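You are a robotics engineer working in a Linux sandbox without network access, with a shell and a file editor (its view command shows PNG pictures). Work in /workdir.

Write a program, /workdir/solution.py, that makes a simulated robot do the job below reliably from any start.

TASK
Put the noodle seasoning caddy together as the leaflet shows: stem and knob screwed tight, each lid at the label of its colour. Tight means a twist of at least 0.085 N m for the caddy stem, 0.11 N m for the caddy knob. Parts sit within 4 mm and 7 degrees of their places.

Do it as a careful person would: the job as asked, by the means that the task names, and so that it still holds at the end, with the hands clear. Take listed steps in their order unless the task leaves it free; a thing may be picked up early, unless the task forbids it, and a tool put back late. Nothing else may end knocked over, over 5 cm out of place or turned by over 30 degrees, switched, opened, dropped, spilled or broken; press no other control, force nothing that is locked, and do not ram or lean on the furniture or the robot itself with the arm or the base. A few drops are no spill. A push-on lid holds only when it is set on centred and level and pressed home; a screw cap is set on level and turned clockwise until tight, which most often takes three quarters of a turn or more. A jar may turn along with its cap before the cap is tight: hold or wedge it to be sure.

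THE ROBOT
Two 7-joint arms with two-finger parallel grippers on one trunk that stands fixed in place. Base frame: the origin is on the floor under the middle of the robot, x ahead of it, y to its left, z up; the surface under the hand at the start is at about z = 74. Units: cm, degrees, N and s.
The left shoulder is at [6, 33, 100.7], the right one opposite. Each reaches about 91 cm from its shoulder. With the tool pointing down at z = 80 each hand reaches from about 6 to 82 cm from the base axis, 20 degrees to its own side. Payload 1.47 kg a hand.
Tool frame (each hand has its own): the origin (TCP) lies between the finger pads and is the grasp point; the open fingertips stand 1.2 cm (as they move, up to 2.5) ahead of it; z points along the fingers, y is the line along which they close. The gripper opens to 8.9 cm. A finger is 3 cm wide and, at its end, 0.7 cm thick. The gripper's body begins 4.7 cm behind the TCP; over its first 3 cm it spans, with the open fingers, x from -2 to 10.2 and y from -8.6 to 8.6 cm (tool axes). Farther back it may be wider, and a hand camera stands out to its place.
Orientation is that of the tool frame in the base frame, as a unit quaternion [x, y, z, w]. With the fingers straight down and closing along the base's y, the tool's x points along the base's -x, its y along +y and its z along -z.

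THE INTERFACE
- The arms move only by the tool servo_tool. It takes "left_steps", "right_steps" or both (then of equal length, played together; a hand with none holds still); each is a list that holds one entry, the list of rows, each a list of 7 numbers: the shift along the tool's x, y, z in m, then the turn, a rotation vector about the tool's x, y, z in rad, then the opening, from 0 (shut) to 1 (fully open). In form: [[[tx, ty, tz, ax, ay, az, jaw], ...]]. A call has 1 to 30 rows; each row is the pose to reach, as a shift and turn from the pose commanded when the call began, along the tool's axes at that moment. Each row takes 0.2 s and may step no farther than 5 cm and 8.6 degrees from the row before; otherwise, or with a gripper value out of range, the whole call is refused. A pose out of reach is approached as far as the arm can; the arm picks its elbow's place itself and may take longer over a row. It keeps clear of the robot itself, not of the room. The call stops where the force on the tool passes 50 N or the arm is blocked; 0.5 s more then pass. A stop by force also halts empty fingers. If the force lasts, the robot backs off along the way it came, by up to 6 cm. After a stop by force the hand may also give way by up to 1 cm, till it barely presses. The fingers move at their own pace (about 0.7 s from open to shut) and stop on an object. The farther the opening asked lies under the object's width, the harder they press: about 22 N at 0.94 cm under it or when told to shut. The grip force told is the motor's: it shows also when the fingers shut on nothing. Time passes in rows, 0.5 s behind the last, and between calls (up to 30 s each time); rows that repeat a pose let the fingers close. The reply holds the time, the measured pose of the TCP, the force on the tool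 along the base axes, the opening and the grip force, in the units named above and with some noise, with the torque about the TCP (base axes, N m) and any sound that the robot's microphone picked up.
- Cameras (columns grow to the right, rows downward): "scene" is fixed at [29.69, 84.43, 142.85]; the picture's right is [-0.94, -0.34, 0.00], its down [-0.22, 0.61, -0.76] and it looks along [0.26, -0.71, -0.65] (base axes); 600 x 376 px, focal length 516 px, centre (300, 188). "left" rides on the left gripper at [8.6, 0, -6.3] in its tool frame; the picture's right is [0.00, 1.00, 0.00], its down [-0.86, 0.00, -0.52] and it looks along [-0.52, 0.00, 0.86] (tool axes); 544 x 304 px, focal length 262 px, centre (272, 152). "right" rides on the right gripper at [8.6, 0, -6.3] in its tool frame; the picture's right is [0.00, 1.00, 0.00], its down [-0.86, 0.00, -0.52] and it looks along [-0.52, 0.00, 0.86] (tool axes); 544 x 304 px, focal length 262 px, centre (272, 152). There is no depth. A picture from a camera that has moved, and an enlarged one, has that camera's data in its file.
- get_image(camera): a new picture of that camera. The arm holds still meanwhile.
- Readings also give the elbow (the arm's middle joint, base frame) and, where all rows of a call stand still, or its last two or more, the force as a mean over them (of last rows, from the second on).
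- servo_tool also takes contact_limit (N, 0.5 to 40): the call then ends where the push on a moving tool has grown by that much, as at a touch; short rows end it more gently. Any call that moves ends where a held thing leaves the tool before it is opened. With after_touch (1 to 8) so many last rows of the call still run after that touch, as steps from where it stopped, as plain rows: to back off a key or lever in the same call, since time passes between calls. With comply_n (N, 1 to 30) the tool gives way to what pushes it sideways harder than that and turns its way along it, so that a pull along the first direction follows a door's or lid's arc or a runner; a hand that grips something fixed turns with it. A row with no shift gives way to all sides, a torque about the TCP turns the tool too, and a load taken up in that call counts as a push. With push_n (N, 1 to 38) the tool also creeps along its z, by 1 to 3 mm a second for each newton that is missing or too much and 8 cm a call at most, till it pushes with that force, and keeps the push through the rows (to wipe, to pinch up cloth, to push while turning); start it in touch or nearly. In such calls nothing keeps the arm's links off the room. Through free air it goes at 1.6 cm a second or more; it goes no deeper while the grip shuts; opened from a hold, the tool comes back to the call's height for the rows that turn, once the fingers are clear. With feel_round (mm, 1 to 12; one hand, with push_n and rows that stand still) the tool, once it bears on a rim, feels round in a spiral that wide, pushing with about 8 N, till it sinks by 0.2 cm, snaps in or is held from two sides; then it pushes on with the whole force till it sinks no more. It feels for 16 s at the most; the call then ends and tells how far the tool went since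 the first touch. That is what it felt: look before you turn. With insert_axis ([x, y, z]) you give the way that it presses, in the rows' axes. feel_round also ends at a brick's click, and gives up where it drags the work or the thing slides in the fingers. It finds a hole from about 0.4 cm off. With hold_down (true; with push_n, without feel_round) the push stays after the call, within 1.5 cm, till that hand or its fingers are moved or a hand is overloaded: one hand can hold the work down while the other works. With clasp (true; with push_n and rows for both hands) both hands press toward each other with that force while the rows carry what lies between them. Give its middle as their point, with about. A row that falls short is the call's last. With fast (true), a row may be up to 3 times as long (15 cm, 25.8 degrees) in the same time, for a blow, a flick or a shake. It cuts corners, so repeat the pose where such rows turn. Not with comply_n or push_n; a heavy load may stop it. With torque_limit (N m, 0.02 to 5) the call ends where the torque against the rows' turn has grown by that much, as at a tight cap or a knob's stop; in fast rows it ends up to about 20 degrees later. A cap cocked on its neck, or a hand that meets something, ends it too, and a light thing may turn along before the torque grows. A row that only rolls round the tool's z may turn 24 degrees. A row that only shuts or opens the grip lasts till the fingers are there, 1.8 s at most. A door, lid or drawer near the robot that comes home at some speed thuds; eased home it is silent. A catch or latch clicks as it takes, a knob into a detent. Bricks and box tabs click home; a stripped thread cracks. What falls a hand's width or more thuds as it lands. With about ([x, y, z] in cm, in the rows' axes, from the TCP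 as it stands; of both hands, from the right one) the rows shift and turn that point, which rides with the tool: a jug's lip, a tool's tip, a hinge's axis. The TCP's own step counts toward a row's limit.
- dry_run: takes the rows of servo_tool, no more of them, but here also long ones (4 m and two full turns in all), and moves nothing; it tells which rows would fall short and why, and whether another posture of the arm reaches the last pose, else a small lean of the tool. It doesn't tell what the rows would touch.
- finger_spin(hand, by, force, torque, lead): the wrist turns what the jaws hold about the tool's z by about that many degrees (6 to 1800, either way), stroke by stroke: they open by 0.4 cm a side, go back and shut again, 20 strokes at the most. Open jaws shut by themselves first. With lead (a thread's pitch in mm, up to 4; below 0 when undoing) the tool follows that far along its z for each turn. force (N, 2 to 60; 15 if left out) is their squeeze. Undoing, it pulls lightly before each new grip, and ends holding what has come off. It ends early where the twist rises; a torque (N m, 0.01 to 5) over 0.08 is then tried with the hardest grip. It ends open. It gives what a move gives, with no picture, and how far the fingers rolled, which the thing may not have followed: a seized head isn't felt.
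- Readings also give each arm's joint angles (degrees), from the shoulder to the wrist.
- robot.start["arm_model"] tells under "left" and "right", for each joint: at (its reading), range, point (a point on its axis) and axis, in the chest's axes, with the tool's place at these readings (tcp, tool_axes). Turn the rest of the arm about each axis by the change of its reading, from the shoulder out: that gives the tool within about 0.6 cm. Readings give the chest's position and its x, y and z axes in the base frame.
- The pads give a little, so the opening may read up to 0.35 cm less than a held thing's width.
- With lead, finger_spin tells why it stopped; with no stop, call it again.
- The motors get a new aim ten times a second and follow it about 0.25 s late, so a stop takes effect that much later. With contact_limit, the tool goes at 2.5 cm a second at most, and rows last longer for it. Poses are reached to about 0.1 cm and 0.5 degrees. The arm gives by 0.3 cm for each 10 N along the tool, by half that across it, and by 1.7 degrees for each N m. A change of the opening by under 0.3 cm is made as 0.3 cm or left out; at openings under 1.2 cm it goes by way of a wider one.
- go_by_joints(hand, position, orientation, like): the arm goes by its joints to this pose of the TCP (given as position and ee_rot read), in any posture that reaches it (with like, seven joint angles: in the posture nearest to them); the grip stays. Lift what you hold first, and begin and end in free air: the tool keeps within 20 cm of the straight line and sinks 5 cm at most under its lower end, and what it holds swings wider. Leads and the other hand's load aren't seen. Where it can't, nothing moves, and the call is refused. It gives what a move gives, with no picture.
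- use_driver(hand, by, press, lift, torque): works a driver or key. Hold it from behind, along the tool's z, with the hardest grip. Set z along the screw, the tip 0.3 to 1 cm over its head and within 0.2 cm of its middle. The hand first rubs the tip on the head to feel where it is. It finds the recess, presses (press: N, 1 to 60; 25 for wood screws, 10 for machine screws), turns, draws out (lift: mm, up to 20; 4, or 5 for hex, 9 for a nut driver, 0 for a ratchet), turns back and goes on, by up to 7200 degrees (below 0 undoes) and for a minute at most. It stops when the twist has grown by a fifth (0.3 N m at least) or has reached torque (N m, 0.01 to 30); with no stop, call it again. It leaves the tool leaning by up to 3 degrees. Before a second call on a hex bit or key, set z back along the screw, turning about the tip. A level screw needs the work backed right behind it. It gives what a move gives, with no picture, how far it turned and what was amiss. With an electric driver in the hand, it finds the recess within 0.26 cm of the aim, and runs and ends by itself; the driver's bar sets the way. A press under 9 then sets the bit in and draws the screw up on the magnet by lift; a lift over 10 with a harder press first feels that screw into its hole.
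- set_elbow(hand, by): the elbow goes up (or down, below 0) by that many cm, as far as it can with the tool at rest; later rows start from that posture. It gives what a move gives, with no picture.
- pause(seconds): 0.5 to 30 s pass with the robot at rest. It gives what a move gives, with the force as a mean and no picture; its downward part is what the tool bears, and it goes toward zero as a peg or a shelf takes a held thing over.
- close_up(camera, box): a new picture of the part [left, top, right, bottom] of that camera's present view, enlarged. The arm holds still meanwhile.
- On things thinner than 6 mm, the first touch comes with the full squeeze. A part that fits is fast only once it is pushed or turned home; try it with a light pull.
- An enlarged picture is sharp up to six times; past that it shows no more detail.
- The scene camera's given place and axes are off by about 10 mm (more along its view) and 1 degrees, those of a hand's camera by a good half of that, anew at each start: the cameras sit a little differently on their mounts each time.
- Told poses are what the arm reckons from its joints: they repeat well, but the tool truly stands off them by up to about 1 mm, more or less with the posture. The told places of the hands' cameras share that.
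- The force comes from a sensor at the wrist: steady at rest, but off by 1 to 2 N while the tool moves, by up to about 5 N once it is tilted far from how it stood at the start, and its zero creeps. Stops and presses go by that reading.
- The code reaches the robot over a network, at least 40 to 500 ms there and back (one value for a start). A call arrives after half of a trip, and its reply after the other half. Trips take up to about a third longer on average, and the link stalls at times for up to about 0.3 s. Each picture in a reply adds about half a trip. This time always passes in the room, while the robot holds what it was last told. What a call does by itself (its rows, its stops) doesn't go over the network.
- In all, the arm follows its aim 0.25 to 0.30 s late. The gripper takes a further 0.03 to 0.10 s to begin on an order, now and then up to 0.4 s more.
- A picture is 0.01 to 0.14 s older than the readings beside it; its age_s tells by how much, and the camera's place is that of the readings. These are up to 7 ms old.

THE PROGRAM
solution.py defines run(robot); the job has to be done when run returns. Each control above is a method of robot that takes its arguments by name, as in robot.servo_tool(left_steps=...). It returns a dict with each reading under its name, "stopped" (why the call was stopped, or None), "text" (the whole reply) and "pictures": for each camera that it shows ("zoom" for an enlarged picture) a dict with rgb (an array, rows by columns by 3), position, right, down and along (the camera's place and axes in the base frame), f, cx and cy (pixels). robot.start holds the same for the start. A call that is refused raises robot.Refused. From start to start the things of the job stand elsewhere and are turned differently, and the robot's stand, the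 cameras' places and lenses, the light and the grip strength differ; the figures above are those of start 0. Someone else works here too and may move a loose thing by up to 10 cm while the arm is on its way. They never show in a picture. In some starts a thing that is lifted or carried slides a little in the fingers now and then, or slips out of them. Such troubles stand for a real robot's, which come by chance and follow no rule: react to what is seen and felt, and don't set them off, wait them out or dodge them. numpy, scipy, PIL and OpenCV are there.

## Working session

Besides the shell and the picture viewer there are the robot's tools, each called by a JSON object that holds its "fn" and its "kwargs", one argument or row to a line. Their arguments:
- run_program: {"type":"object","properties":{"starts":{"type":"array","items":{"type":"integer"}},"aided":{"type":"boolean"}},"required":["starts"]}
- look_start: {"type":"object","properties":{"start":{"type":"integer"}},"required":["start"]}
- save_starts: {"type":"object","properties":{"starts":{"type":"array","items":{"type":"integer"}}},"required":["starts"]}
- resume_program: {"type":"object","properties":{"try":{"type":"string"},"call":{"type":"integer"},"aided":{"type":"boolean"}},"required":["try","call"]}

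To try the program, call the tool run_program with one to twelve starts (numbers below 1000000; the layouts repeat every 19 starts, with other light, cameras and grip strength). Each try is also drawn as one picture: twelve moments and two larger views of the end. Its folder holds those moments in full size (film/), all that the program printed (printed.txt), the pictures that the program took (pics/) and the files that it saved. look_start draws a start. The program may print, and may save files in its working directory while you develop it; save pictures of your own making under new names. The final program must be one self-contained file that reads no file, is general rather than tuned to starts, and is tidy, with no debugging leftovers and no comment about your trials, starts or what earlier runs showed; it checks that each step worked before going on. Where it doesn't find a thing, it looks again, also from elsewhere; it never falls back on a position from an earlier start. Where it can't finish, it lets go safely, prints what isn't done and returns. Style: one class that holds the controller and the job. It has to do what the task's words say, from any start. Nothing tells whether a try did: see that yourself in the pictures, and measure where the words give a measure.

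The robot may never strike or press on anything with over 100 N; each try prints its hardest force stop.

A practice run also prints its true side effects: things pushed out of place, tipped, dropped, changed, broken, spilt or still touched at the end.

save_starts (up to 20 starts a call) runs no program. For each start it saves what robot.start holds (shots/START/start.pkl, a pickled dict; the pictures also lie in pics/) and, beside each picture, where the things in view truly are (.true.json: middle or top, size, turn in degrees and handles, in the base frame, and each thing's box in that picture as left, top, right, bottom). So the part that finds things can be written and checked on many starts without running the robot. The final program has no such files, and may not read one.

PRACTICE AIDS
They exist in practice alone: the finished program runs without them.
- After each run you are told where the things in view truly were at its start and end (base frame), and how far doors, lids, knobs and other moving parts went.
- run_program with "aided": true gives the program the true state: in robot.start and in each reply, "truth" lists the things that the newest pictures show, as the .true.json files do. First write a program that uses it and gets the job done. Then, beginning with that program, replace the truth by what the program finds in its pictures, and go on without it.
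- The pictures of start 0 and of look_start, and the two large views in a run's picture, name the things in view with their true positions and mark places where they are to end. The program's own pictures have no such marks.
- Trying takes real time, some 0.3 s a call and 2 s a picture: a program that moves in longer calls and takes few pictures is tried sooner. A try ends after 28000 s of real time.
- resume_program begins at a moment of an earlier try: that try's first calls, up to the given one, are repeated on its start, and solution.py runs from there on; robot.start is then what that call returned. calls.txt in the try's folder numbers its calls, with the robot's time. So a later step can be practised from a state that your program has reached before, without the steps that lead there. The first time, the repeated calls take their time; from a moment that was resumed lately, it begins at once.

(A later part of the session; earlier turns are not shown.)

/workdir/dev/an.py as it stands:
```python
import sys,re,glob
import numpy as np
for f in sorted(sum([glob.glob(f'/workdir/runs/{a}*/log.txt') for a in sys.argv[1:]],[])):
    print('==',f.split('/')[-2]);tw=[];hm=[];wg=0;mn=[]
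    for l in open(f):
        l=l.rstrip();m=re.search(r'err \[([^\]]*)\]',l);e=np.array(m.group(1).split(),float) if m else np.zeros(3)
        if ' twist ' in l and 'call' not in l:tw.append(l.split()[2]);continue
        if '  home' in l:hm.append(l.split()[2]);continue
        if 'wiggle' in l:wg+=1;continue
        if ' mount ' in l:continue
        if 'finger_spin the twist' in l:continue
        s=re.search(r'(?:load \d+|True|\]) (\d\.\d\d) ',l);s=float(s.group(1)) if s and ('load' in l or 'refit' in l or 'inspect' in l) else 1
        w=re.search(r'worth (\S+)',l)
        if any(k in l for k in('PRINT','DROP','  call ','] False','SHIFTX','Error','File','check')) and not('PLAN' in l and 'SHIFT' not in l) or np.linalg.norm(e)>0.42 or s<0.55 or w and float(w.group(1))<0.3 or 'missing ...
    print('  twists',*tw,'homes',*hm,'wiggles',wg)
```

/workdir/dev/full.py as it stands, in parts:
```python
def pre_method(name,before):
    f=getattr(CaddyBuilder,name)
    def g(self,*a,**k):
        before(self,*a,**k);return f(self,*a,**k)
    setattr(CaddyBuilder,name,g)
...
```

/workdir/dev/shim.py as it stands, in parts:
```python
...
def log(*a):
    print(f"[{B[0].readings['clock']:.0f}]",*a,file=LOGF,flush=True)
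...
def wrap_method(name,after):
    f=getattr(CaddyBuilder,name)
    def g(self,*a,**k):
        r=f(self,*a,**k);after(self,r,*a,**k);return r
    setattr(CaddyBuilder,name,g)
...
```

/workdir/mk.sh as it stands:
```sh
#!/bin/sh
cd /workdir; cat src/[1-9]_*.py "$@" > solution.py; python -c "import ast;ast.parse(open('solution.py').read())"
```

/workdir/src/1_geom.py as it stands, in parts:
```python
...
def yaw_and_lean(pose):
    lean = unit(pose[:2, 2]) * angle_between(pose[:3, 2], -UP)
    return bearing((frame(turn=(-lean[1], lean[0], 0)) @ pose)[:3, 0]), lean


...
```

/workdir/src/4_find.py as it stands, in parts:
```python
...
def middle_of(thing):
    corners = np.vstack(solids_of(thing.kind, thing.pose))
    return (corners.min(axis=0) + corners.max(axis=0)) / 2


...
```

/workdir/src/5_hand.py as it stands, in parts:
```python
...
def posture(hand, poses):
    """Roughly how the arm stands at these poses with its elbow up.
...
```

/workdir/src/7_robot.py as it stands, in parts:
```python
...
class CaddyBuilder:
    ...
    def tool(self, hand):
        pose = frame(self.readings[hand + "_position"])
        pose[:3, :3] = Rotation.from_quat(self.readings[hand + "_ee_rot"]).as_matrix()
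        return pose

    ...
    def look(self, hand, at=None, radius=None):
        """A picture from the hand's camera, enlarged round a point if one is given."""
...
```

{"fn": "run_program", "kwargs": {
  "starts": [24,35,33,21,25,29,27,28,30,32],
  "aided": true
}}

```text
start 24: the program ran to its end; ended at 1229 s after 531 calls; force stops 0; side effects: none; picture: runs/021_start24/film.png
truly, at the start (base frame, cm): caddy tray middle [35.6, 26.9, 75.5], turned -75.0 degrees; seasoning pot middle [38.2, 47.1, 77.4], turned 55.0 degrees; red pot lid middle [40.0, -2.3, 74.8], turned -103.0 degrees; stopper spoon middle [61.2, 3.2, 74.9], turned 176.0 degrees; seasoning pot middle [45.1, 59.7, 77.4], turned -153.0 degrees; yellow pot lid middle [27.2, 5.5, 74.8], turned 108.0 degrees; stopper spoon middle [51.8, 17.6, 74.9], turned -67.0 degrees; seasoning pot middle [67.4, 51.6, 77.4], turned -164.0 degrees; blue pot lid middle [34.0, -12.1, 74.8], turned -172.0 degrees; stopper spoon middle [59.7, -20.4, 74.9], turned 154.0 degrees; seasoning pot middle [53.0, 25.2, 77.4], turned -179.0 degrees; green pot lid middle [45.8, 6.9, 74.8], turned -101.0 degrees; stopper spoon middle [49.8, -21.1, 74.9], turned 150.0 degrees; caddy stem middle [59.6, 19.7, 80.3], turned -102.0 degrees; caddy knob middle [54.0, 41.5, 75.7], turned -162.0 degrees; spoon block middle [54.5, -5.5, 77.9], turned -90.0 degrees
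truly, at the end (base frame, cm): caddy tray middle [35.3, 27.4, 75.5], turned -77.0 degrees; seasoning pot middle [38.6, 32.5, 79.0], turned 89.0 degrees; red pot lid middle [30.3, 30.6, 82.5], turned -69.0 degrees; stopper spoon middle [38.7, 32.5, 80.8], turned -84.0 degrees; seasoning pot middle [32.2, 22.3, 79.0], turned 61.0 degrees; yellow pot lid middle [32.2, 22.3, 82.5], turned 42.0 degrees; stopper spoon middle [40.6, 24.2, 80.8], turned -90.0 degrees; seasoning pot middle [30.2, 30.6, 79.0], turned -140.0 degrees; blue pot lid middle [38.7, 32.5, 82.5], turned -58.0 degrees; stopper spoon middle [30.3, 30.6, 80.8], turned -14.0 degrees; seasoning pot middle [40.5, 24.1, 79.0], turned 175.0 degrees; green pot lid middle [40.5, 24.2, 82.5], turned -140.0 degrees; stopper spoon middle [32.3, 22.3, 80.8], turned -158.0 degrees; caddy stem middle [35.3, 27.4, 81.9], turned 2.0 degrees; caddy knob middle [35.3, 27.4, 88.9], turned -81.0 degrees
The caddy is put together.

start 35: the program ran to its end; ended at 1317 s after 578 calls; force stops 0; side effects: none; picture: runs/021_start35/film.png
truly, at the start (base frame, cm): caddy tray middle [41.1, 22.1, 75.5], turned 176.0 degrees; seasoning pot middle [57.3, 23.7, 77.4], turned -136.0 degrees; red pot lid middle [43.0, -3.8, 74.8], turned -9.0 degrees; stopper spoon middle [58.0, 8.3, 74.9], turned 82.0 degrees; seasoning pot middle [52.9, 42.3, 77.4], turned 7.0 degrees; yellow pot lid middle [38.1, 4.7, 74.8], turned -74.0 degrees; stopper spoon middle [27.2, 0.6, 74.9], turned -176.0 degrees; seasoning pot middle [35.5, 40.0, 77.4], turned -128.0 degrees; blue pot lid middle [43.1, -16.4, 74.8], turned 45.0 degrees; stopper spoon middle [59.8, -12.0, 74.9], turned -7.0 degrees; seasoning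 pot middle [29.5, 49.5, 77.4], turned -171.0 degrees; green pot lid middle [47.5, 5.2, 74.8], turned 104.0 degrees; stopper spoon middle [53.2, -4.8, 74.9], turned -94.0 degrees; caddy stem middle [54.5, 3.9, 80.3], turned -95.0 degrees; caddy knob middle [57.7, 31.2, 75.7], turned -89.0 degrees; spoon block middle [52.5, -15.6, 77.9], turned -88.0 degrees
truly, at the end (base frame, cm): caddy tray middle [40.7, 22.2, 75.5], turned 170.0 degrees; seasoning pot middle [37.3, 27.2, 79.0], turned 15.0 degrees; red pot lid middle [45.8, 25.8, 82.5], turned 21.0 degrees; stopper spoon middle [45.8, 25.8, 80.8], turned -90.0 degrees; seasoning pot middle [44.3, 17.3, 79.0], turned -33.0 degrees; yellow pot lid middle [37.3, 27.1, 82.5], turned 85.0 degrees; stopper spoon middle [44.3, 17.3, 80.8], turned -130.0 degrees; seasoning pot middle [45.8, 25.7, 79.0], turned -109.0 degrees; blue pot lid middle [44.3, 17.3, 82.5], turned 155.0 degrees; stopper spoon middle [35.9, 18.9, 80.8], turned 177.0 degrees; seasoning pot middle [35.8, 18.8, 79.0], turned 9.0 degrees; green pot lid middle [35.9, 18.8, 82.5], turned -176.0 degrees; stopper spoon middle [37.3, 27.1, 80.8], turned -28.0 degrees; caddy stem middle [40.7, 22.2, 81.9], turned 25.0 degrees; caddy knob middle [40.7, 22.2, 88.9], turned -57.0 degrees; spoon block middle [52.5, -15.6, 77.9], turned -88.0 degrees
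Setback: the right hand has no free way
The caddy is put together.

start 33: the program ran to its end; ended at 1406 s after 607 calls; force stops 0; side effects: none; picture: runs/021_start33/film.png
truly, at the start (base frame, cm): caddy tray middle [53.6, 9.5, 75.5], turned 110.0 degrees; seasoning pot middle [33.9, 4.7, 77.4], turned -16.0 degrees; red pot lid middle [49.2, -17.8, 74.8], turned 70.0 degrees; stopper spoon middle [33.1, -24.8, 74.9], turned 143.0 degrees; seasoning pot middle [44.0, 28.8, 77.4], turned 84.0 degrees; yellow pot lid middle [31.7, -4.6, 74.8], turned 146.0 degrees; stopper spoon middle [68.0, -32.7, 74.9], turned -171.0 degrees; seasoning pot middle [66.4, 43.0, 77.4], turned -100.0 degrees; blue pot lid middle [30.9, -14.7, 74.8], turned 120.0 degrees; stopper spoon middle [69.1, -24.9, 74.9], turned 12.0 degrees; seasoning pot middle [42.4, 38.0, 77.4], turned -129.0 degrees; green pot lid middle [49.7, -7.3, 74.8], turned 76.0 degrees; stopper spoon middle [53.0, -31.5, 74.9], turned -168.0 degrees; caddy stem middle [60.1, -6.9, 80.3], turned -79.0 degrees; caddy knob middle [63.5, 32.5, 75.7], turned -8.0 degrees; spoon block middle [59.5, -20.5, 77.9], turned -90.0 degrees
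truly, at the end (base frame, cm): caddy tray middle [53.4, 9.2, 75.5], turned 107.0 degrees; seasoning pot middle [58.7, 6.4, 79.0], turned -110.0 degrees; red pot lid middle [58.8, 6.4, 82.5], turned 6.0 degrees; stopper spoon middle [58.8, 6.4, 80.8], turned -179.0 degrees; seasoning pot middle [50.6, 3.8, 79.0], turned -20.0 degrees; yellow pot lid middle [56.2, 14.5, 82.5], turned -97.0 degrees; stopper spoon middle [56.3, 14.5, 80.8], turned -64.0 degrees; seasoning pot middle [48.1, 12.1, 79.0], turned -3.0 degrees; blue pot lid middle [50.5, 3.7, 82.5], turned 67.0 degrees; stopper spoon middle [50.6, 3.8, 80.8], turned 165.0 degrees; seasoning pot middle [56.3, 14.5, 79.0], turned -82.0 degrees; green pot lid middle [48.1, 12.1, 82.5], turned 102.0 degrees; stopper spoon middle [48.1, 12.1, 80.8], turned 47.0 degrees; caddy stem middle [53.4, 9.2, 81.9], turned 38.0 degrees; caddy knob middle [53.4, 9.2, 88.9], turned 71.0 degrees
Setback: the fingers missed the red
The caddy is put together.

start 21: the program ran to its end; ended at 1398 s after 574 calls; force stops 0; side effects: none; picture: runs/021_start21/film.png
truly, at the start (base frame, cm): caddy tray middle [43.4, 19.4, 75.5], turned -94.0 degrees; seasoning pot middle [39.0, 38.5, 77.4], turned -133.0 degrees; red pot lid middle [42.3, -9.5, 74.8], turned 97.0 degrees; stopper spoon middle [60.0, 15.9, 74.9], turned 1.0 degrees; seasoning pot middle [26.0, 28.9, 77.4], turned -84.0 degrees; yellow pot lid middle [27.5, -0.7, 74.8], turned 170.0 degrees; stopper spoon middle [50.8, -23.5, 74.9], turned 37.0 degrees; seasoning pot middle [47.7, 51.1, 77.4], turned 165.0 degrees; blue pot lid middle [32.4, -10.3, 74.8], turned -30.0 degrees; stopper spoon middle [59.5, -3.2, 74.9], turned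 4.0 degrees; seasoning pot middle [58.7, 53.4, 77.4], turned -133.0 degrees; green pot lid middle [41.5, 0.4, 74.8], turned -13.0 degrees; stopper spoon middle [44.5, -18.6, 75.2], turned -65.0 degrees; caddy stem middle [48.4, 0.6, 80.3], turned -98.0 degrees; caddy knob middle [55.6, 37.2, 75.7], turned 167.0 degrees; spoon block middle [54.5, -10.5, 77.9], turned -90.0 degrees
truly, at the end (base frame, cm): caddy tray middle [43.3, 19.6, 75.5], turned -95.0 degrees; seasoning pot middle [47.2, 14.9, 79.0], turned -169.0 degrees; red pot lid middle [39.5, 24.2, 82.5], turned 162.0 degrees; stopper spoon middle [47.3, 14.9, 80.8], turned -134.0 degrees; seasoning pot middle [38.7, 15.7, 79.0], turned 151.0 degrees; yellow pot lid middle [38.7, 15.7, 82.5], turned 93.0 degrees; stopper spoon middle [48.0, 23.4, 80.8], turned -94.0 degrees; seasoning pot middle [39.4, 24.2, 79.0], turned -128.0 degrees; blue pot lid middle [48.0, 23.4, 82.5], turned 65.0 degrees; stopper spoon middle [39.4, 24.3, 80.8], turned -12.0 degrees; seasoning pot middle [48.1, 23.5, 79.0], turned -118.0 degrees; green pot lid middle [47.3, 14.9, 82.5], turned -8.0 degrees; stopper spoon middle [38.7, 15.7, 80.8], turned -49.0 degrees; caddy stem middle [43.3, 19.6, 81.9], turned 30.0 degrees; caddy knob middle [43.3, 19.6, 88.9], turned -106.0 degrees
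Setback: the spoon has left the fingers
The caddy is put together.

start 25: the program ran to its end; ended at 1803 s after 778 calls; force stops 0; side effects: none; picture: runs/021_start25/film.png
truly, at the start (base frame, cm): caddy tray middle [57.2, 8.3, 75.5], turned -89.0 degrees; seasoning pot middle [62.3, 29.4, 77.4], turned 156.0 degrees; red pot lid middle [58.9, -21.4, 74.8], turned -99.0 degrees; stopper spoon middle [73.0, 10.8, 74.9], turned -16.0 degrees; seasoning pot middle [58.5, 48.5, 77.4], turned 54.0 degrees; yellow pot lid middle [42.1, -5.4, 74.8], turned 76.0 degrees; stopper spoon middle [77.9, -24.4, 74.9], turned 131.0 degrees; seasoning pot middle [71.2, 27.0, 77.4], turned 0.0 degrees; blue pot lid middle [44.3, -17.0, 74.8], turned 44.0 degrees; stopper spoon middle [68.6, -32.9, 74.9], turned 64.0 degrees; seasoning pot middle [45.5, 24.1, 77.4], turned -22.0 degrees; green pot lid middle [60.6, -7.8, 74.8], turned -113.0 degrees; stopper spoon middle [65.3, -13.8, 74.9], turned -2.0 degrees; caddy stem middle [69.6, -4.3, 80.3], turned -93.0 degrees; caddy knob middle [71.9, 37.0, 75.7], turned -140.0 degrees; spoon block middle [69.5, -20.5, 77.9], turned -90.0 degrees
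truly, at the end (base frame, cm): caddy tray middle [57.2, 8.7, 75.5], turned -93.0 degrees; seasoning pot middle [52.8, 4.5, 79.0], turned 4.0 degrees; red pot lid middle [53.1, 13.3, 82.5], turned 19.0 degrees; stopper spoon middle [61.4, 4.1, 80.8], turned -162.0 degrees; seasoning pot middle [61.8, 12.7, 79.0], turned 71.0 degrees; yellow pot lid middle [52.7, 4.5, 82.5], turned 3.0 degrees; stopper spoon middle [61.8, 12.7, 80.8], turned -54.0 degrees; seasoning pot middle [53.1, 13.3, 79.0], turned 101.0 degrees; blue pot lid middle [61.9, 12.7, 82.5], turned 137.0 degrees; stopper spoon middle [52.7, 4.5, 80.8], turned -158.0 degrees; seasoning pot middle [61.4, 4.1, 79.0], turned -34.0 degrees; green pot lid middle [61.4, 4.1, 82.5], turned -145.0 degrees; stopper spoon middle [53.1, 13.3, 80.8], turned 134.0 degrees; caddy stem middle [57.2, 8.7, 81.9], turned 35.0 degrees; caddy knob middle [57.2, 8.7, 88.9], turned -81.0 degrees
Setback: the spoon has left the fingers
Setback: the left hand was stopped in row 7 (left hand): the held thing left the tool; the commanded pose is now the measured one
Setback: the fingers missed the spoon
Setback: the fingers missed the spoon
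Setback: the fingers missed the spoon
The caddy is put together.

start 29: the program ran to its end; ended at 1537 s after 650 calls; force stops 0; side effects: none; picture: runs/021_start29/film.png
truly, at the start (base frame, cm): caddy tray middle [45.1, 25.2, 75.5], turned -89.0 degrees; seasoning pot middle [31.1, 48.7, 77.4], turned -11.0 degrees; red pot lid middle [41.8, -2.8, 74.8], turned -155.0 degrees; stopper spoon middle [25.9, 11.8, 74.9], turned 166.0 degrees; seasoning pot middle [55.6, 50.3, 77.4], turned 129.0 degrees; yellow pot lid middle [32.3, -0.6, 74.8], turned -51.0 degrees; stopper spoon middle [60.1, -10.5, 74.9], turned -5.0 degrees; seasoning pot middle [40.2, 42.7, 77.4], turned 24.0 degrees; blue pot lid middle [37.5, -11.9, 74.8], turned 53.0 degrees; stopper spoon middle [46.1, -15.5, 74.9], turned 154.0 degrees; seasoning pot middle [28.1, 28.1, 77.4], turned 28.0 degrees; green pot lid middle [43.5, 7.2, 74.8], turned 59.0 degrees; stopper spoon middle [24.1, -3.7, 74.9], turned 137.0 degrees; caddy stem middle [56.7, 8.4, 80.3], turned -92.0 degrees; caddy knob middle [55.3, 42.1, 75.7], turned 158.0 degrees; spoon block middle [52.4, -12.1, 77.9], turned -99.0 degrees
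truly, at the end (base frame, cm): caddy tray middle [45.0, 25.2, 75.5], turned -91.0 degrees; seasoning pot middle [49.4, 29.4, 79.0], turned -1.0 degrees; red pot lid middle [40.9, 29.5, 82.5], turned 110.0 degrees; stopper spoon middle [49.5, 29.4, 80.8], turned -106.0 degrees; seasoning pot middle [49.2, 21.0, 79.0], turned 88.0 degrees; yellow pot lid middle [40.7, 21.0, 82.5], turned -151.0 degrees; stopper spoon middle [40.7, 21.0, 80.8], turned -167.0 degrees; seasoning pot middle [40.8, 29.6, 79.0], turned 133.0 degrees; blue pot lid middle [49.5, 29.5, 82.5], turned 135.0 degrees; stopper spoon middle [40.9, 29.5, 80.8], turned -5.0 degrees; seasoning pot middle [40.7, 20.9, 79.0], turned -92.0 degrees; green pot lid middle [49.1, 21.0, 82.5], turned -31.0 degrees; stopper spoon middle [49.1, 21.0, 80.8], turned -116.0 degrees; caddy stem middle [45.0, 25.2, 81.9], turned 38.0 degrees; caddy knob middle [45.0, 25.2, 88.9], turned -167.0 degrees
Setback: the spoon has left the fingers
Setback: the fingers missed the spoon
Setback: the fingers missed the spoon
The caddy is put together.

start 27: the program ran to its end; ended at 1587 s after 598 calls; force stops 0; side effects: none; picture: runs/021_start27/film.png
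truly, at the start (base frame, cm): caddy tray middle [52.2, 18.4, 75.5], turned 81.0 degrees; seasoning pot middle [45.8, 59.7, 77.4], turned 32.0 degrees; red pot lid middle [49.1, -16.5, 74.8], turned -69.0 degrees; stopper spoon middle [29.1, 11.3, 75.2], turned -146.0 degrees; seasoning pot middle [47.7, 39.9, 77.4], turned -113.0 degrees; yellow pot lid middle [33.1, 5.2, 74.8], turned -123.0 degrees; stopper spoon middle [65.8, -5.7, 74.9], turned -173.0 degrees; seasoning pot middle [63.7, 49.7, 77.4], turned 86.0 degrees; blue pot lid middle [46.9, -7.3, 74.8], turned -114.0 degrees; stopper spoon middle [59.3, 9.1, 75.9], turned 158.0 degrees; seasoning pot middle [38.0, 36.0, 77.4], turned -91.0 degrees; green pot lid middle [50.0, 2.6, 74.8], turned -108.0 degrees; stopper spoon middle [49.4, -22.9, 74.9], turned 89.0 degrees; caddy stem middle [68.8, 12.2, 80.3], turned -54.0 degrees; caddy knob middle [62.9, 32.9, 75.7], turned 171.0 degrees; spoon block middle [59.5, -10.5, 77.9], turned -90.0 degrees
truly, at the end (base frame, cm): caddy tray middle [52.1, 18.6, 75.5], turned 74.0 degrees; seasoning pot middle [46.8, 15.6, 79.0], turned -144.0 degrees; red pot lid middle [55.1, 13.3, 82.5], turned -86.0 degrees; stopper spoon middle [46.8, 15.6, 80.8], turned 176.0 degrees; seasoning pot middle [55.1, 13.3, 79.0], turned -160.0 degrees; yellow pot lid middle [57.5, 21.5, 82.5], turned -51.0 degrees; stopper spoon middle [49.3, 24.1, 80.8], turned -51.0 degrees; seasoning pot middle [49.2, 24.1, 79.0], turned 138.0 degrees; blue pot lid middle [46.8, 15.6, 82.5], turned 149.0 degrees; stopper spoon middle [55.1, 13.3, 80.8], turned -41.0 degrees; seasoning pot middle [57.5, 21.5, 79.0], turned -78.0 degrees; green pot lid middle [49.3, 24.1, 82.5], turned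 58.0 degrees; stopper spoon middle [57.5, 21.5, 80.8], turned -28.0 degrees; caddy stem middle [52.1, 18.6, 81.9], turned 49.0 degrees; caddy knob middle [52.1, 18.6, 88.9], turned -106.0 degrees
Setback: the fingers met something on their way to the green
The caddy is put together.

start 28: the program ran to its end; ended at 1518 s after 656 calls; force stops 0; side effects: none; picture: runs/021_start28/film.png
truly, at the start (base frame, cm): caddy tray middle [52.9, 17.1, 75.5], turned 63.0 degrees; seasoning pot middle [52.9, 42.3, 77.4], turned 59.0 degrees; red pot lid middle [50.9, -12.5, 74.8], turned -85.0 degrees; stopper spoon middle [44.6, -24.0, 74.9], turned 141.0 degrees; seasoning pot middle [38.4, 54.7, 77.4], turned -6.0 degrees; yellow pot lid middle [31.6, 1.4, 74.8], turned 48.0 degrees; stopper spoon middle [53.5, -21.7, 74.9], turned -177.0 degrees; seasoning pot middle [32.2, 19.2, 77.4], turned 115.0 degrees; blue pot lid middle [35.5, -18.9, 74.8], turned 166.0 degrees; stopper spoon middle [40.6, -7.6, 74.9], turned -49.0 degrees; seasoning pot middle [38.5, 36.6, 77.4], turned 123.0 degrees; green pot lid middle [49.6, -1.6, 74.8], turned -95.0 degrees; stopper spoon middle [66.3, -9.0, 74.9], turned -8.0 degrees; caddy stem middle [58.0, -4.4, 80.3], turned -125.0 degrees; caddy knob middle [57.9, 33.8, 75.7], turned 64.0 degrees; spoon block middle [61.9, -19.3, 77.9], turned -82.0 degrees
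truly, at the end (base frame, cm): caddy tray middle [53.0, 16.9, 75.5], turned 57.0 degrees; seasoning pot middle [59.0, 18.1, 79.0], turned 36.0 degrees; red pot lid middle [54.3, 11.0, 82.5], turned 82.0 degrees; stopper spoon middle [59.0, 18.0, 80.8], turned -42.0 degrees; seasoning pot middle [47.0, 15.6, 79.0], turned -160.0 degrees; yellow pot lid middle [59.0, 18.0, 82.5], turned 65.0 degrees; stopper spoon middle [51.9, 22.8, 80.8], turned -21.0 degrees; seasoning pot middle [54.3, 11.0, 79.0], turned 73.0 degrees; blue pot lid middle [46.9, 15.6, 82.5], turned -38.0 degrees; stopper spoon middle [54.3, 11.0, 80.8], turned 156.0 degrees; seasoning pot middle [51.8, 22.8, 79.0], turned -150.0 degrees; green pot lid middle [51.8, 22.8, 82.5], turned 21.0 degrees; stopper spoon middle [46.9, 15.6, 80.8], turned 172.0 degrees; caddy stem middle [53.0, 16.9, 81.9], turned 8.0 degrees; caddy knob middle [53.0, 16.9, 88.9], turned 145.0 degrees
Setback: the stem has left the fingers
Setback: the fingers missed the yellow
Setback: the spoon has left the fingers
The caddy is put together.

start 30: the program ran to its end; ended at 1395 s after 560 calls; force stops 0; side effects: none; picture: runs/021_start30/film.png
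truly, at the start (base frame, cm): caddy tray middle [54.2, 28.1, 75.5], turned -3.0 degrees; seasoning pot middle [67.1, 44.8, 77.4], turned -118.0 degrees; red pot lid middle [59.1, -9.1, 74.8], turned 59.0 degrees; stopper spoon middle [77.1, 1.2, 74.9], turned -3.0 degrees; seasoning pot middle [54.8, 45.8, 77.4], turned -43.0 degrees; yellow pot lid middle [47.8, 11.2, 74.8], turned -113.0 degrees; stopper spoon middle [62.7, -9.3, 75.2], turned 168.0 degrees; seasoning pot middle [69.3, 54.1, 77.4], turned -52.0 degrees; blue pot lid middle [47.3, -9.7, 74.8], turned -102.0 degrees; stopper spoon middle [67.0, 10.8, 74.9], turned 134.0 degrees; seasoning pot middle [44.2, 47.4, 77.4], turned 170.0 degrees; green pot lid middle [57.6, 6.4, 74.8], turned -129.0 degrees; stopper spoon middle [73.7, 15.9, 75.2], turned -16.0 degrees; caddy stem middle [65.0, 2.5, 80.3], turned -107.0 degrees; caddy knob middle [70.6, 30.9, 75.7], turned 32.0 degrees
truly, at the end (base frame, cm): caddy tray middle [54.3, 28.0, 75.5], turned -12.0 degrees; seasoning pot middle [51.0, 33.2, 79.0], turned 51.0 degrees; red pot lid middle [49.3, 24.7, 82.5], turned -63.0 degrees; stopper spoon middle [49.3, 24.7, 80.8], turned -156.0 degrees; seasoning pot middle [59.5, 31.4, 79.0], turned -65.0 degrees; yellow pot lid middle [57.8, 22.9, 82.5], turned -134.0 degrees; stopper spoon middle [59.6, 31.5, 80.8], turned -134.0 degrees; seasoning pot middle [49.2, 24.7, 79.0], turned -133.0 degrees; blue pot lid middle [51.1, 33.2, 82.5], turned 67.0 degrees; stopper spoon middle [57.8, 23.0, 80.8], turned -173.0 degrees; seasoning pot middle [57.7, 23.0, 79.0], turned 112.0 degrees; green pot lid middle [59.5, 31.5, 82.5], turned -84.0 degrees; stopper spoon middle [51.1, 33.2, 80.8], turned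 -133.0 degrees; caddy stem middle [54.3, 28.0, 81.9], turned 21.0 degrees; caddy knob middle [54.3, 28.0, 88.9], turned 132.0 degrees
Setback: the spoon has left the fingers
The caddy is put together.

start 32: the program ran to its end; ended at 1341 s after 499 calls; force stops 0; side effects: none; picture: runs/021_start32/film.png
truly, at the start (base frame, cm): caddy tray middle [50.4, 27.8, 75.5], turned -3.0 degrees; seasoning pot middle [43.5, 45.4, 77.4], turned 46.0 degrees; red pot lid middle [47.4, 0.6, 74.8], turned -143.0 degrees; stopper spoon middle [45.3, -16.4, 74.9], turned 7.0 degrees; seasoning pot middle [34.4, 34.5, 77.4], turned 105.0 degrees; yellow pot lid middle [34.8, 5.7, 74.8], turned 173.0 degrees; stopper spoon middle [51.5, -16.8, 74.9], turned -118.0 degrees; seasoning pot middle [32.4, 45.0, 77.4], turned 24.0 degrees; blue pot lid middle [36.8, -12.7, 74.8], turned 18.0 degrees; stopper spoon middle [65.8, -12.1, 74.9], turned 169.0 degrees; seasoning pot middle [51.6, 57.4, 77.4], turned -174.0 degrees; green pot lid middle [44.7, 10.7, 74.8], turned 26.0 degrees; stopper spoon middle [67.9, 0.5, 74.9], turned -83.0 degrees; caddy stem middle [66.1, 16.4, 80.3], turned -118.0 degrees; caddy knob middle [64.8, 33.3, 75.7], turned 12.0 degrees; spoon block middle [57.3, -6.6, 77.9], turned -100.0 degrees
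truly, at the end (base frame, cm): caddy tray middle [50.4, 27.7, 75.5], turned -8.0 degrees; seasoning pot middle [55.2, 31.4, 79.0], turned 38.0 degrees; red pot lid middle [45.7, 24.1, 82.5], turned -40.0 degrees; stopper spoon middle [54.1, 23.0, 80.8], turned -161.0 degrees; seasoning pot middle [46.8, 32.6, 79.0], turned -133.0 degrees; yellow pot lid middle [54.1, 23.0, 82.5], turned 166.0 degrees; stopper spoon middle [46.8, 32.6, 80.8], turned -17.0 degrees; seasoning pot middle [45.7, 24.1, 79.0], turned -145.0 degrees; blue pot lid middle [46.8, 32.6, 82.5], turned -171.0 degrees; stopper spoon middle [55.2, 31.3, 80.8], turned -98.0 degrees; seasoning pot middle [54.1, 23.0, 79.0], turned 115.0 degrees; green pot lid middle [55.3, 31.4, 82.5], turned 88.0 degrees; stopper spoon middle [45.8, 24.1, 80.8], turned 172.0 degrees; caddy stem middle [50.4, 27.7, 81.9], turned -6.0 degrees; caddy knob middle [50.4, 27.7, 88.9], turned 76.0 degrees
The caddy is put together.
```

```bash
cd /workdir && python dev/an.py 021 | cut -c1-170 | grep -v "detour\|put together"; grep -h "min right" runs/021*/log.txt
```

```text
== 021_start21
  [927] load 74 0.87 d [ 0.23 0.14 -0.12] tilt 1.6 w 2.47 err [ 0.22 -0.36 0.03]
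  [930] load 75 0.84 d [0.03 0.04 0.04] tilt 0.5 w 2.47 err [ 0.16 -0.41 -0.01]
  [1148] DROP spoon after 2.9s from [39.71 -9.12 75.28] at [39.64 -9.1 83.54] open 0.0 stopped in row 11 (left hand): the held thing left the tool; the commanded pose is 
  [1148] PRINT Setback: the spoon has left the fingers
  twists 0.16 0.17 homes -0.14 -0.11 -0.1 -0.12 wiggles 0
== 021_start24
  [1012] load 84 0.81 d [ 0.16 -0.04 -0.16] tilt 3.4 w 2.48 err [0.2 0.06 0.39]
  twists 0.13 0.17 homes -0.12 -0.12 -0.13 -0.14 wiggles 0
== 021_start25
  [948] DROP spoon after 2.4s from [72.39 8.63 75.24] at [72.34 8.63 81.66] open 0.0 stopped in row 9 (right hand): the held thing left the tool; the commanded pose is no
  [948] PRINT Setback: the spoon has left the fingers
  [1071] call servo_tool stopped in row 7 (left hand): the held thing left the tool; the commanded pose is now the measured one []
  [1071] PRINT Setback: the left hand was stopped in row 7 (left hand): the held thing left the tool; the commanded pose is now the measured one
  [1417] PLAN spoon lyin [ 65.32 -16.1 ] left SHIFT [ 51. -15.] worth 0.18 w 2.8 open 4.6 z 77.3 yaw -179 lean [25. -1.] call 576
  [1447] PRINT Setback: the fingers missed the spoon
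  [1496] PLAN spoon lyin [ 65.34 -16.22] left SHIFT [ 51. -15.] worth 0.18 w 2.8 open 4.6 z 76.9 yaw -0 lean [37. 3.] call 620
  [1517] PRINT Setback: the fingers missed the spoon
  [1563] PLAN spoon lyin [ 65.48 -16.07] right SHIFT [57. -9.] worth 0.09 w 2.8 open 4.6 z 77.9 yaw 175 lean [ 2. -2.] call 655
  [1582] PLAN spoon lyin [ 65.54 -15.87] left SHIFT [ 51. -15.] worth 0.04 w 2.8 open 4.6 z 77.6 yaw -6 lean [14. -5.] call 662
  [1661] PRINT Setback: the fingers missed the spoon
  twists 0.13 0.17 homes -0.19 -0.1 -0.2 -0.12 wiggles 1
== 021_start27
  [900] PRINT Setback: the fingers met something on their way to the green
  twists 0.15 0.2 homes -0.19 -0.16 -0.16 -0.16 wiggles 0
== 021_start28
  [165] DROP stem after 2.0s from [57.97 -4.28 74. ] at [57.94 -4.27 78.75] open 0.0 stopped in row 7 (right hand): the held thing left the tool; the commanded pose is no
  [165] PRINT Setback: the stem has left the fingers
  [749] load 66 0.74 d [-0.21 0.21 0.34] tilt 0.0 w 5.32 err [-0.03 0.37 -0.31]
  [832] PRINT Setback: the fingers missed the yellow
  [1093] DROP spoon after 2.8s from [38.81 -9.25 75.24] at [38.75 -9.24 83.67] open 0.0 stopped in row 11 (left hand): the held thing left the tool; the commanded pose is
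  [1093] PRINT Setback: the spoon has left the fingers
  [1281] load 125 0.89 d [ 0.18 0.3 -0.22] tilt 7.7 w 2.48 err [ 0.35 -0.08 0.41]
  twists 0.15 0.22 homes -0.16 -0.15 -0.16 -0.12 wiggles 0
== 021_start29
  [1014] DROP spoon after 8.5s from [26.49 14.26 75.24] at [ 26.44 14.26 100.76] open 0.0 stopped in row 16 (left hand): the held thing left the tool; the commanded pose 
  [1014] PRINT Setback: the spoon has left the fingers
  [1240] PLAN spoon lyin [ 47.11 -13.32] right SHIFT [39. -6.] worth 0.19 w 2.8 open 4.6 z 76.9 yaw 162 lean [ 31. -15.] call 491
  [1271] PRINT Setback: the fingers missed the spoon
  [1313] PLAN spoon lyin [ 47.27 -13.64] right SHIFT [48. 3.] worth 0.19 w 2.8 open 4.6 z 77.4 yaw -14 lean [ 17. -15.] call 531
  [1340] PRINT Setback: the fingers missed the spoon
  [1383] PLAN spoon lyin [ 47.43 -13.8 ] left SHIFT [39. -6.] worth 0.29 w 2.8 open 4.6 z 77.8 yaw 173 lean [ 8. -1.] call 570
  twists 0.14 0.19 homes -0.17 -0.15 -0.15 -0.16 wiggles 0
== 021_start30
  [1074] DROP spoon after 4.8s from [62.86 0.08 75.24] at [62.93 0.09 90.23] open 0.41 None []
  [1074] PRINT Setback: the spoon has left the fingers
  [1075] call servo_tool None ['heard: thud']
  twists 0.15 0.33 homes -0.17 -0.15 -0.17 -0.14 wiggles 0
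== 021_start32
  [1081] refit yellow [82] True 0.92 [53.92 22.65 81.7 ] err [-0.18 -0.45 0. ]
  twists 0.15 0.26 homes -0.15 -0.2 -0.18 -0.19 wiggles 1
== 021_start33
  [544] refit pot [41] True 0.45 [33.81 4.76 74. ] err [-0.09 0.06 0. ]
  [684] refit pot [53] True 0.51 [66.4 43.05 74. ] err [-0. 0.05 0. ]
  [745] PRINT Setback: the fingers missed the red
  [987] load 86 0.85 d [-0.44 0. 0.89] tilt 4.2 w 2.48 err [-0.09 0.69 -0.46]
  [991] load 87 0.77 d [ 0.09 0.07 -0.09] tilt 1.5 w 2.48 err [-0.11 0.55 -0.29]
  [994] load 88 0.84 d [ 0.01 -0.03 -0.01] tilt 1.9 w 2.48 err [-0.03 0.59 -0.34]
  twists 0.16 0.17 homes -0.15 -0.18 -0.14 -0.18 wiggles 0
== 021_start35
  [588] load 46 0.51 d [-0.19 0.02 0.23] tilt 0.0 w 5.4 err [-0.04 -0.04 -0.07]
  [882] PRINT Setback: the right hand has no free way
  twists 0.15 0.17 homes -0.14 -0.14 -0.13 -0.15 wiggles 0
[1398] min right elbow y -37.9 pictures 127
[1229] min right elbow y -37.21 pictures 110
[1803] min right elbow y -37.21 pictures 183
[1587] min right elbow y -37.11 pictures 132
[1518] min right elbow y -45.79 pictures 151
[1537] min right elbow y -37.19 pictures 146
[1394] min right elbow y -37.19 pictures 127
[1340] min right elbow y -37.11 pictures 106
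[1406] min right elbow y -43.91 pictures 129
[1317] min right elbow y -37.11 pictures 123
```

```bash
cd /workdir && w(){ awk -F'[][]' -v a=$2 -v b=$3 '$2>=a && $2<=b' runs/021_start$1/log.txt | cut -c1-200; echo; }; w 25 1030 1130; w 25 1415 1760; w 35 830 935; w 27 885 960; w 33 960 1020; w 29 1238 1440
```

```text
[1040]   refit spoon [89] True 0.91 [71.68 11.07 75.25] err [0.05 0.13 0.03]
[1040] PLAN spoon lyin [71.68 11.07] left SHIFT [72. 30.] worth 0.61 w 0.3 open 2.1 z 77.2 yaw -105 lean [1. 5.] call 397
[1060]   refit spoon [91] True 0.93 [71.72 10.84 75.25] err [ 0.05 -0.1   0.03]
[1071]   call servo_tool stopped in row 7 (left hand): the held thing left the tool; the commanded pose is now the measured one []
[1071] PRINT Setback: the left hand was stopped in row 7 (left hand): the held thing left the tool; the commanded pose is now the measured one
[1105]   tray [92, 99] True 0.72 (array([57.27,  8.78]), np.float64(87.3), array([0.07, 0.08, 0.  ]))
[1105]   seats DDDDDDDDDD----
[1105] recognise [92, 99] missing [] tray(57,9) leaflet(84,11) block(70,-20) spoon(71,-34) spoon(80,-23) spoon(72,13) spoon(65,-16)
[1119]   inspect spoon 101 lying [72.01 13.04 75.24] axis [-0.28 -0.95  0.14] 0.80 err [-0.   -0.03 -0.  ]
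[1119] PLAN spoon lyin [72.01 13.04] right SEAT [61.4   4.25] worth 0.36 w 2.5 open 4.3 z 77.5 yaw 71 lean [ 5. 40.] call 438

[1417] PLAN spoon lyin [ 65.32 -16.1 ] left SHIFT [ 51. -15.] worth 0.18 w 2.8 open 4.6 z 77.3 yaw -179 lean [25. -1.] call 576
[1437]   refit spoon [128] True 0.75 [ 64.81 -16.39  75.24] err [-0.3  -0.16 -0.  ]
[1447] PRINT Setback: the fingers missed the spoon
[1481]   tray [129, 136] True 0.73 (array([57.28,  8.79]), np.float64(87.3), array([0.08, 0.09, 0.  ]))
[1481]   seats DDDDDDDDDDDDD-
[1481] recognise [129, 136] missing [] tray(57,9) leaflet(84,11) block(70,-20) spoon(65,-16)
[1496]   inspect spoon 138 lying [ 65.34 -16.22  75.24] axis [ 0.01 -1.    0.09] 0.69 err [-0.19  0.02  0.13]
[1496] PLAN spoon lyin [ 65.34 -16.22] left SHIFT [ 51. -15.] worth 0.18 w 2.8 open 4.6 z 76.9 yaw -0 lean [37.  3.] call 620
[1508]   refit spoon [140] True 0.75 [ 65.26 -16.27  75.24] err [-0.13 -0.04  0.13]
[1517] PRINT Setback: the fingers missed the spoon
[1550]   tray [141, 148] True 0.71 (array([57.26,  8.8 ]), np.float64(87.2), array([0.06, 0.1 , 0.  ]))
[1550]   seats DDDDDDDDDDDDD-
[1550] recognise [141, 148] missing [] tray(57,9) leaflet(84,11) block(70,-20) spoon(66,-16)
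[1563]   inspect spoon 150 lying [ 65.48 -16.07  75.23] axis [-0.21 -0.96  0.16] 0.81 err [-0.   -0.01 -0.06]
[1563] PLAN spoon lyin [ 65.48 -16.07] right SHIFT [57. -9.] worth 0.09 w 2.8 open 4.6 z 77.9 yaw 175 lean [ 2. -2.] call 655
[1582]   refit spoon [152] True 0.82 [ 65.54 -15.87  75.23] err [ 0.09  0.19 -0.06]
[1582] PLAN spoon lyin [ 65.54 -15.87] left SHIFT [ 51. -15.] worth 0.04 w 2.8 open 4.6 z 77.6 yaw -6 lean [14. -5.] call 662
[1602]   refit spoon [154] True 1.00 [ 65.43 -16.01  75.23] err [-0.12  0.07 -0.06]
[1624]   load 155 0.59 d [-0.1   0.06  0.17] tilt 3.2 w 2.88 err [ 0.04  0.27 -0.3 ]
[1629]   down True [ 51.08 -15.05  75.03] [0.7, -0.3, -0.3]
[1642]   inspect spoon 157 lying [ 50.95 -15.16  75.25] axis [-1.    0.05 -0.  ] 0.77 err [-0.    0.03  0.05]
[1642] PLAN spoon lyin [ 50.95 -15.16] left SEAT [53.15 13.33] worth 0.89 w 2.5 open 4.3 z 77.2 yaw -4 lean [40.  6.] call 688
[1651]   refit spoon [159] True 0.76 [ 50.88 -15.21  75.25] err [-0.07  0.01  0.05]
[1661] PRINT Setback: the fingers missed the spoon
[1694]   tray [160, 167] True 0.73 (array([57.25,  8.79]), np.float64(87.2), array([0.05, 0.09, 0.  ]))
[1694]   seats DDDDDDDDDDDDD-
[1694] recognise [160, 167] missing [] tray(57,9) leaflet(84,11) block(70,-20) spoon(45,-13)
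[1706]   inspect spoon 169 lying [ 44.57 -13.47  75.25] axis [-1.    0.1   0.01] 0.84 err [ 0.01 -0.02  0.03]
[1706] PLAN spoon lyin [ 44.57 -13.47] left SEAT [53.14 13.33] worth 0.88 w 2.5 open 4.3 z 77.2 yaw -7 lean [40.  3.] call 725
[1714]   refit spoon [171] True 0.80 [ 44.54 -13.53  75.25] err [-0.02 -0.05  0.03]
[1737]   load 172 0.69 d [ 0.27 -0.07 -0.  ] tilt 2.1 w 2.48 err [ 0.01  0.18 -0.1 ]
[1740]   load 173 0.68 d [ 0.02  0.01 -0.04] tilt 1.3 w 2.48 err [ 0.08  0.29 -0.05]
[1740]   refit red [174] True 0.92 [53.01 13.5  81.7 ] err [-0.09  0.2   0.  ]
[1752]   down False [53.05 13.5  84.35] [0.5, -0.2, -0.9]

[840]   refit yellow [69] True 0.98 [38.15  4.64 74.  ] err [ 0.05 -0.06  0.  ]
[864]   load 70 0.79 d [-0.01 -0.02 -0.05] tilt 0.0 w 5.49 err [0.01 0.08 0.03]
[864]   tray [71] True 0.98 (array([40.69, 22.23]), np.float64(169.9), array([-0.01,  0.03,  0.  ]))
[870]   down True [37.21 27.26 81.75] [0.0, -0.1, 0.6]
[871]   press (9,) {} [37.3  27.18 81.74] [-0.2, -0.2, 6.4]
[875] PLAN spoon lyin [27.15  2.94] right SEAT [44.2  17.21] worth 0.65 w 2.5 open 4.3 z 77.5 yaw -83 lean [ -5. -33.] call 338
[882] PRINT Setback: the right hand has no free way
[905]   tray [72, 79] True 0.79 (array([40.68, 22.34]), np.float64(170.3), array([-0.02,  0.14,  0.  ]))
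[905]   seats DDDDDDDDDD----
[905] recognise [72, 79] missing [] tray(41,22) leaflet(68,22) block(52,-16) spoon(60,8) spoon(27,3) spoon(51,-5) spoon(60,-14)
[905] PLAN spoon lyin [27.15  2.94] left SEAT [44.22 17.34] worth 0.61 w 2.5 open 4.3 z 77.5 yaw -83 lean [ -5. -33.] call 361
[916]   refit spoon [81] True 0.84 [27.01  3.07 75.24] err [-0.01  0.05 -0.  ]
[933]   load 82 0.75 d [0.28 0.03 0.02] tilt 1.3 w 2.49 err [ 0.13 -0.09 -0.1 ]
[935]   load 83 0.82 d [-0.    0.03 -0.05] tilt 0.4 w 2.49 err [ 0.16 -0.14 -0.04]
[935]   refit blue [84] True 0.97 [44.3  17.22 81.7 ] err [ 0.   -0.08  0.  ]

[885] PLAN green stan [49.95  2.83] left SEAT [49.27 24.05] worth 0.92 w 5.5 open 7.7 z 76.8 yaw 0 lean [0. 0.] call 284
[890]   refit green [66] True 0.91 [50.02  2.56 74.  ] err [ 0.02 -0.04  0.  ]
[900] PRINT Setback: the fingers met something on their way to the green
[938]   tray [67, 74] True 0.91 (array([52.23, 18.84]), np.float64(73.6), array([0.13, 0.24, 0.  ]))
[938]   seats DDDDDDD-------
[938] recognise [67, 74] missing [] tray(52,19) leaflet(73,12) block(60,-10) yellow(33,6) green(47,-0) blue(47,-7) spoon(66,-3) spoon(28,13) spoon(39,0) spoon(52,-23)
[954]   inspect green 76 standing [46.6  -0.34 73.82] axis [ 0.   -0.03  1.  ] 0.92 err [ 0.    0.03 -0.18]
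[954] PLAN green stan [46.6  -0.34] left SEAT [49.3  24.21] worth 0.94 w 5.5 open 7.7 z 76.6 yaw -64 lean [-0.  2.] call 320
[960]   refit green [78] True 0.86 [46.57 -0.35 73.82] err [-0.03  0.02 -0.18]

[967]   refit spoon [85] True 0.91 [ 34.62 -22.85  75.24] err [ 0.05  0.01 -0.  ]
[987]   load 86 0.85 d [-0.44  0.    0.89] tilt 4.2 w 2.48 err [-0.09  0.69 -0.46]
[991]   load 87 0.77 d [ 0.09  0.07 -0.09] tilt 1.5 w 2.48 err [-0.11  0.55 -0.29]
[994]   load 88 0.84 d [ 0.01 -0.03 -0.01] tilt 1.9 w 2.48 err [-0.03  0.59 -0.34]
[994]   refit red [89] True 0.92 [58.73  6.46 81.7 ] err [0.03 0.06 0.  ]
[1006]   down True [58.69  6.41 83.79] [-0.9, 0.1, 1.4]
[1016]   home -0.15 [-1.2, 0.5, 1.6]
[1019] PLAN spoon lyin [ 67.55 -30.26] right SHIFT [ 45. -15.] worth 0.46 w 0.3 open 2.1 z 77.0 yaw 108 lean [-7. -5.] call 407

[1238]   home -0.15 [0.5, 0.9, 1.1]
[1240] PLAN spoon lyin [ 47.11 -13.32] right SHIFT [39. -6.] worth 0.19 w 2.8 open 4.6 z 76.9 yaw 162 lean [ 31. -15.] call 491
[1250] PRINT detour [array([ 28.01, -34.02, 110.05,  -0.11,   0.  ,   0.11]), array([ 28.01, -34.02, 110.05,  -0.11,   0.  ,   0.11]), array([ 43.23, -12.88,  97.97,  80.72,  15.43,  -7.4 ]), array([ 
[1260]   refit spoon [105] True 0.78 [ 46.96 -13.33  75.24] err [-0.29  0.03 -0.  ]
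[1271] PRINT Setback: the fingers missed the spoon
[1299]   tray [106, 113] True 0.76 (array([44.89, 25.21]), np.float64(89.0), array([-0.11,  0.01,  0.  ]))
[1299]   seats DDDDDDDDDDDDD-
[1299] recognise [106, 113] missing [] tray(45,25) leaflet(69,20) block(52,-12) spoon(47,-14)
[1313]   inspect spoon 115 lying [ 47.27 -13.64  75.27] axis [ 0.34  0.94 -0.01] 0.83 err [-0.06  0.06  0.11]
[1313] PLAN spoon lyin [ 47.27 -13.64] right SHIFT [48.  3.] worth 0.19 w 2.8 open 4.6 z 77.4 yaw -14 lean [ 17. -15.] call 531
[1329]   refit spoon [117] True 0.86 [ 47.26 -13.73  75.27] err [-0.07 -0.04  0.11]
[1340] PRINT Setback: the fingers missed the spoon
[1370]   tray [118, 125] True 0.77 (array([44.89, 25.2 ]), np.float64(89.1), array([-0.11,  0.  ,  0.  ]))
[1370]   seats DDDDDDDDDDDDD-
[1370] recognise [118, 125] missing [] tray(45,25) leaflet(69,20) block(52,-12) spoon(47,-14)
[1383]   inspect spoon 127 lying [ 47.43 -13.8   75.24] axis [0.13 0.98 0.14] 0.79 err [ 0.01  0.1  -0.  ]
[1383] PLAN spoon lyin [ 47.43 -13.8 ] left SHIFT [39. -6.] worth 0.29 w 2.8 open 4.6 z 77.8 yaw 173 lean [ 8. -1.] call 570
[1401]   refit spoon [129] True 0.82 [ 47.42 -13.9   75.24] err [-0.06  0.   -0.  ]
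[1424]   load 130 0.72 d [-0.06 -0.05 -0.07] tilt 1.0 w 2.85 err [0.06 0.01 0.06]
[1429]   down True [39.03 -6.03 75.31] [0.3, 1.0, -0.2]
```

```bash
cd /workdir && cat >> dev/shim.py <<'E'
def _el(self,r,c,**k):
    if self.readings['right_elbow'][1]<-39.5 and self.readings['clock']>12 and c not in('get_image','close_up'):
        t=self.tool('right');y,l=yaw_and_lean(t);a=posture('right',t)
        log('  ELBOW',c,np.array(self.readings['right_elbow']),'model',a.elbow,'tool',t[:3,3],round(y),l.round(),f'bend {a.bend:.0f}',np.array(self.readings['right_joint angles']))
wrap_method('call',_el)
def _sj(self,r,h,o):
    if o==0 and not self.load and r>0.1:log('  shut',r,self.tool(h)[:3,3],self.readings[h+'_ft_force'])
    if o==0 and not self.load and LP[0] is not None and LP[0].way.width==2.8:
        log('  endgrip',r,len(VIEWS));self.look(h,middle_of(LP[0].thing),4.5)
LP=[None]
pre_method('carry_out',lambda self,p:LP.__setitem__(0,p))
wrap_method('set_jaw',_sj)
E
./mk.sh dev/shim.py dev/full.py; cat dev/sv2.py; python dev/sv2.py 1 021_start33:86 021_start33:87 021_start33:88 021_start33:89
```

```text
import sys;sys.path.insert(0,'dev')
from lib import *
ims=[];D={}
for a in sys.argv[2:]:
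    r,i=a.split(':');d=D.get(r) or D.setdefault(r,load2(r))
    v=d['V'][int(i)];items=list(v.things)+([(v.load[0],v.tool@v.load[1])] if v.load else [])
    items=[(k,p) for k,p in items if in_picture(v,project(v,p[:3,3]),-100) and (p[:3,3]-v.pose[:3,3])@v.pose[:3,2]>3]
    im=draw(v,items if sys.argv[1]=='1' else [],im=v.raw[...,::-1].copy());im=cv2.resize(im,(544,304),interpolation=cv2.INTER_AREA)
    cv2.putText(im,a,(4,16),0,.5,(0,0,255),1);ims.append(im)
grid(ims,min(len(ims),2 if len(ims)<5 else 3))
```

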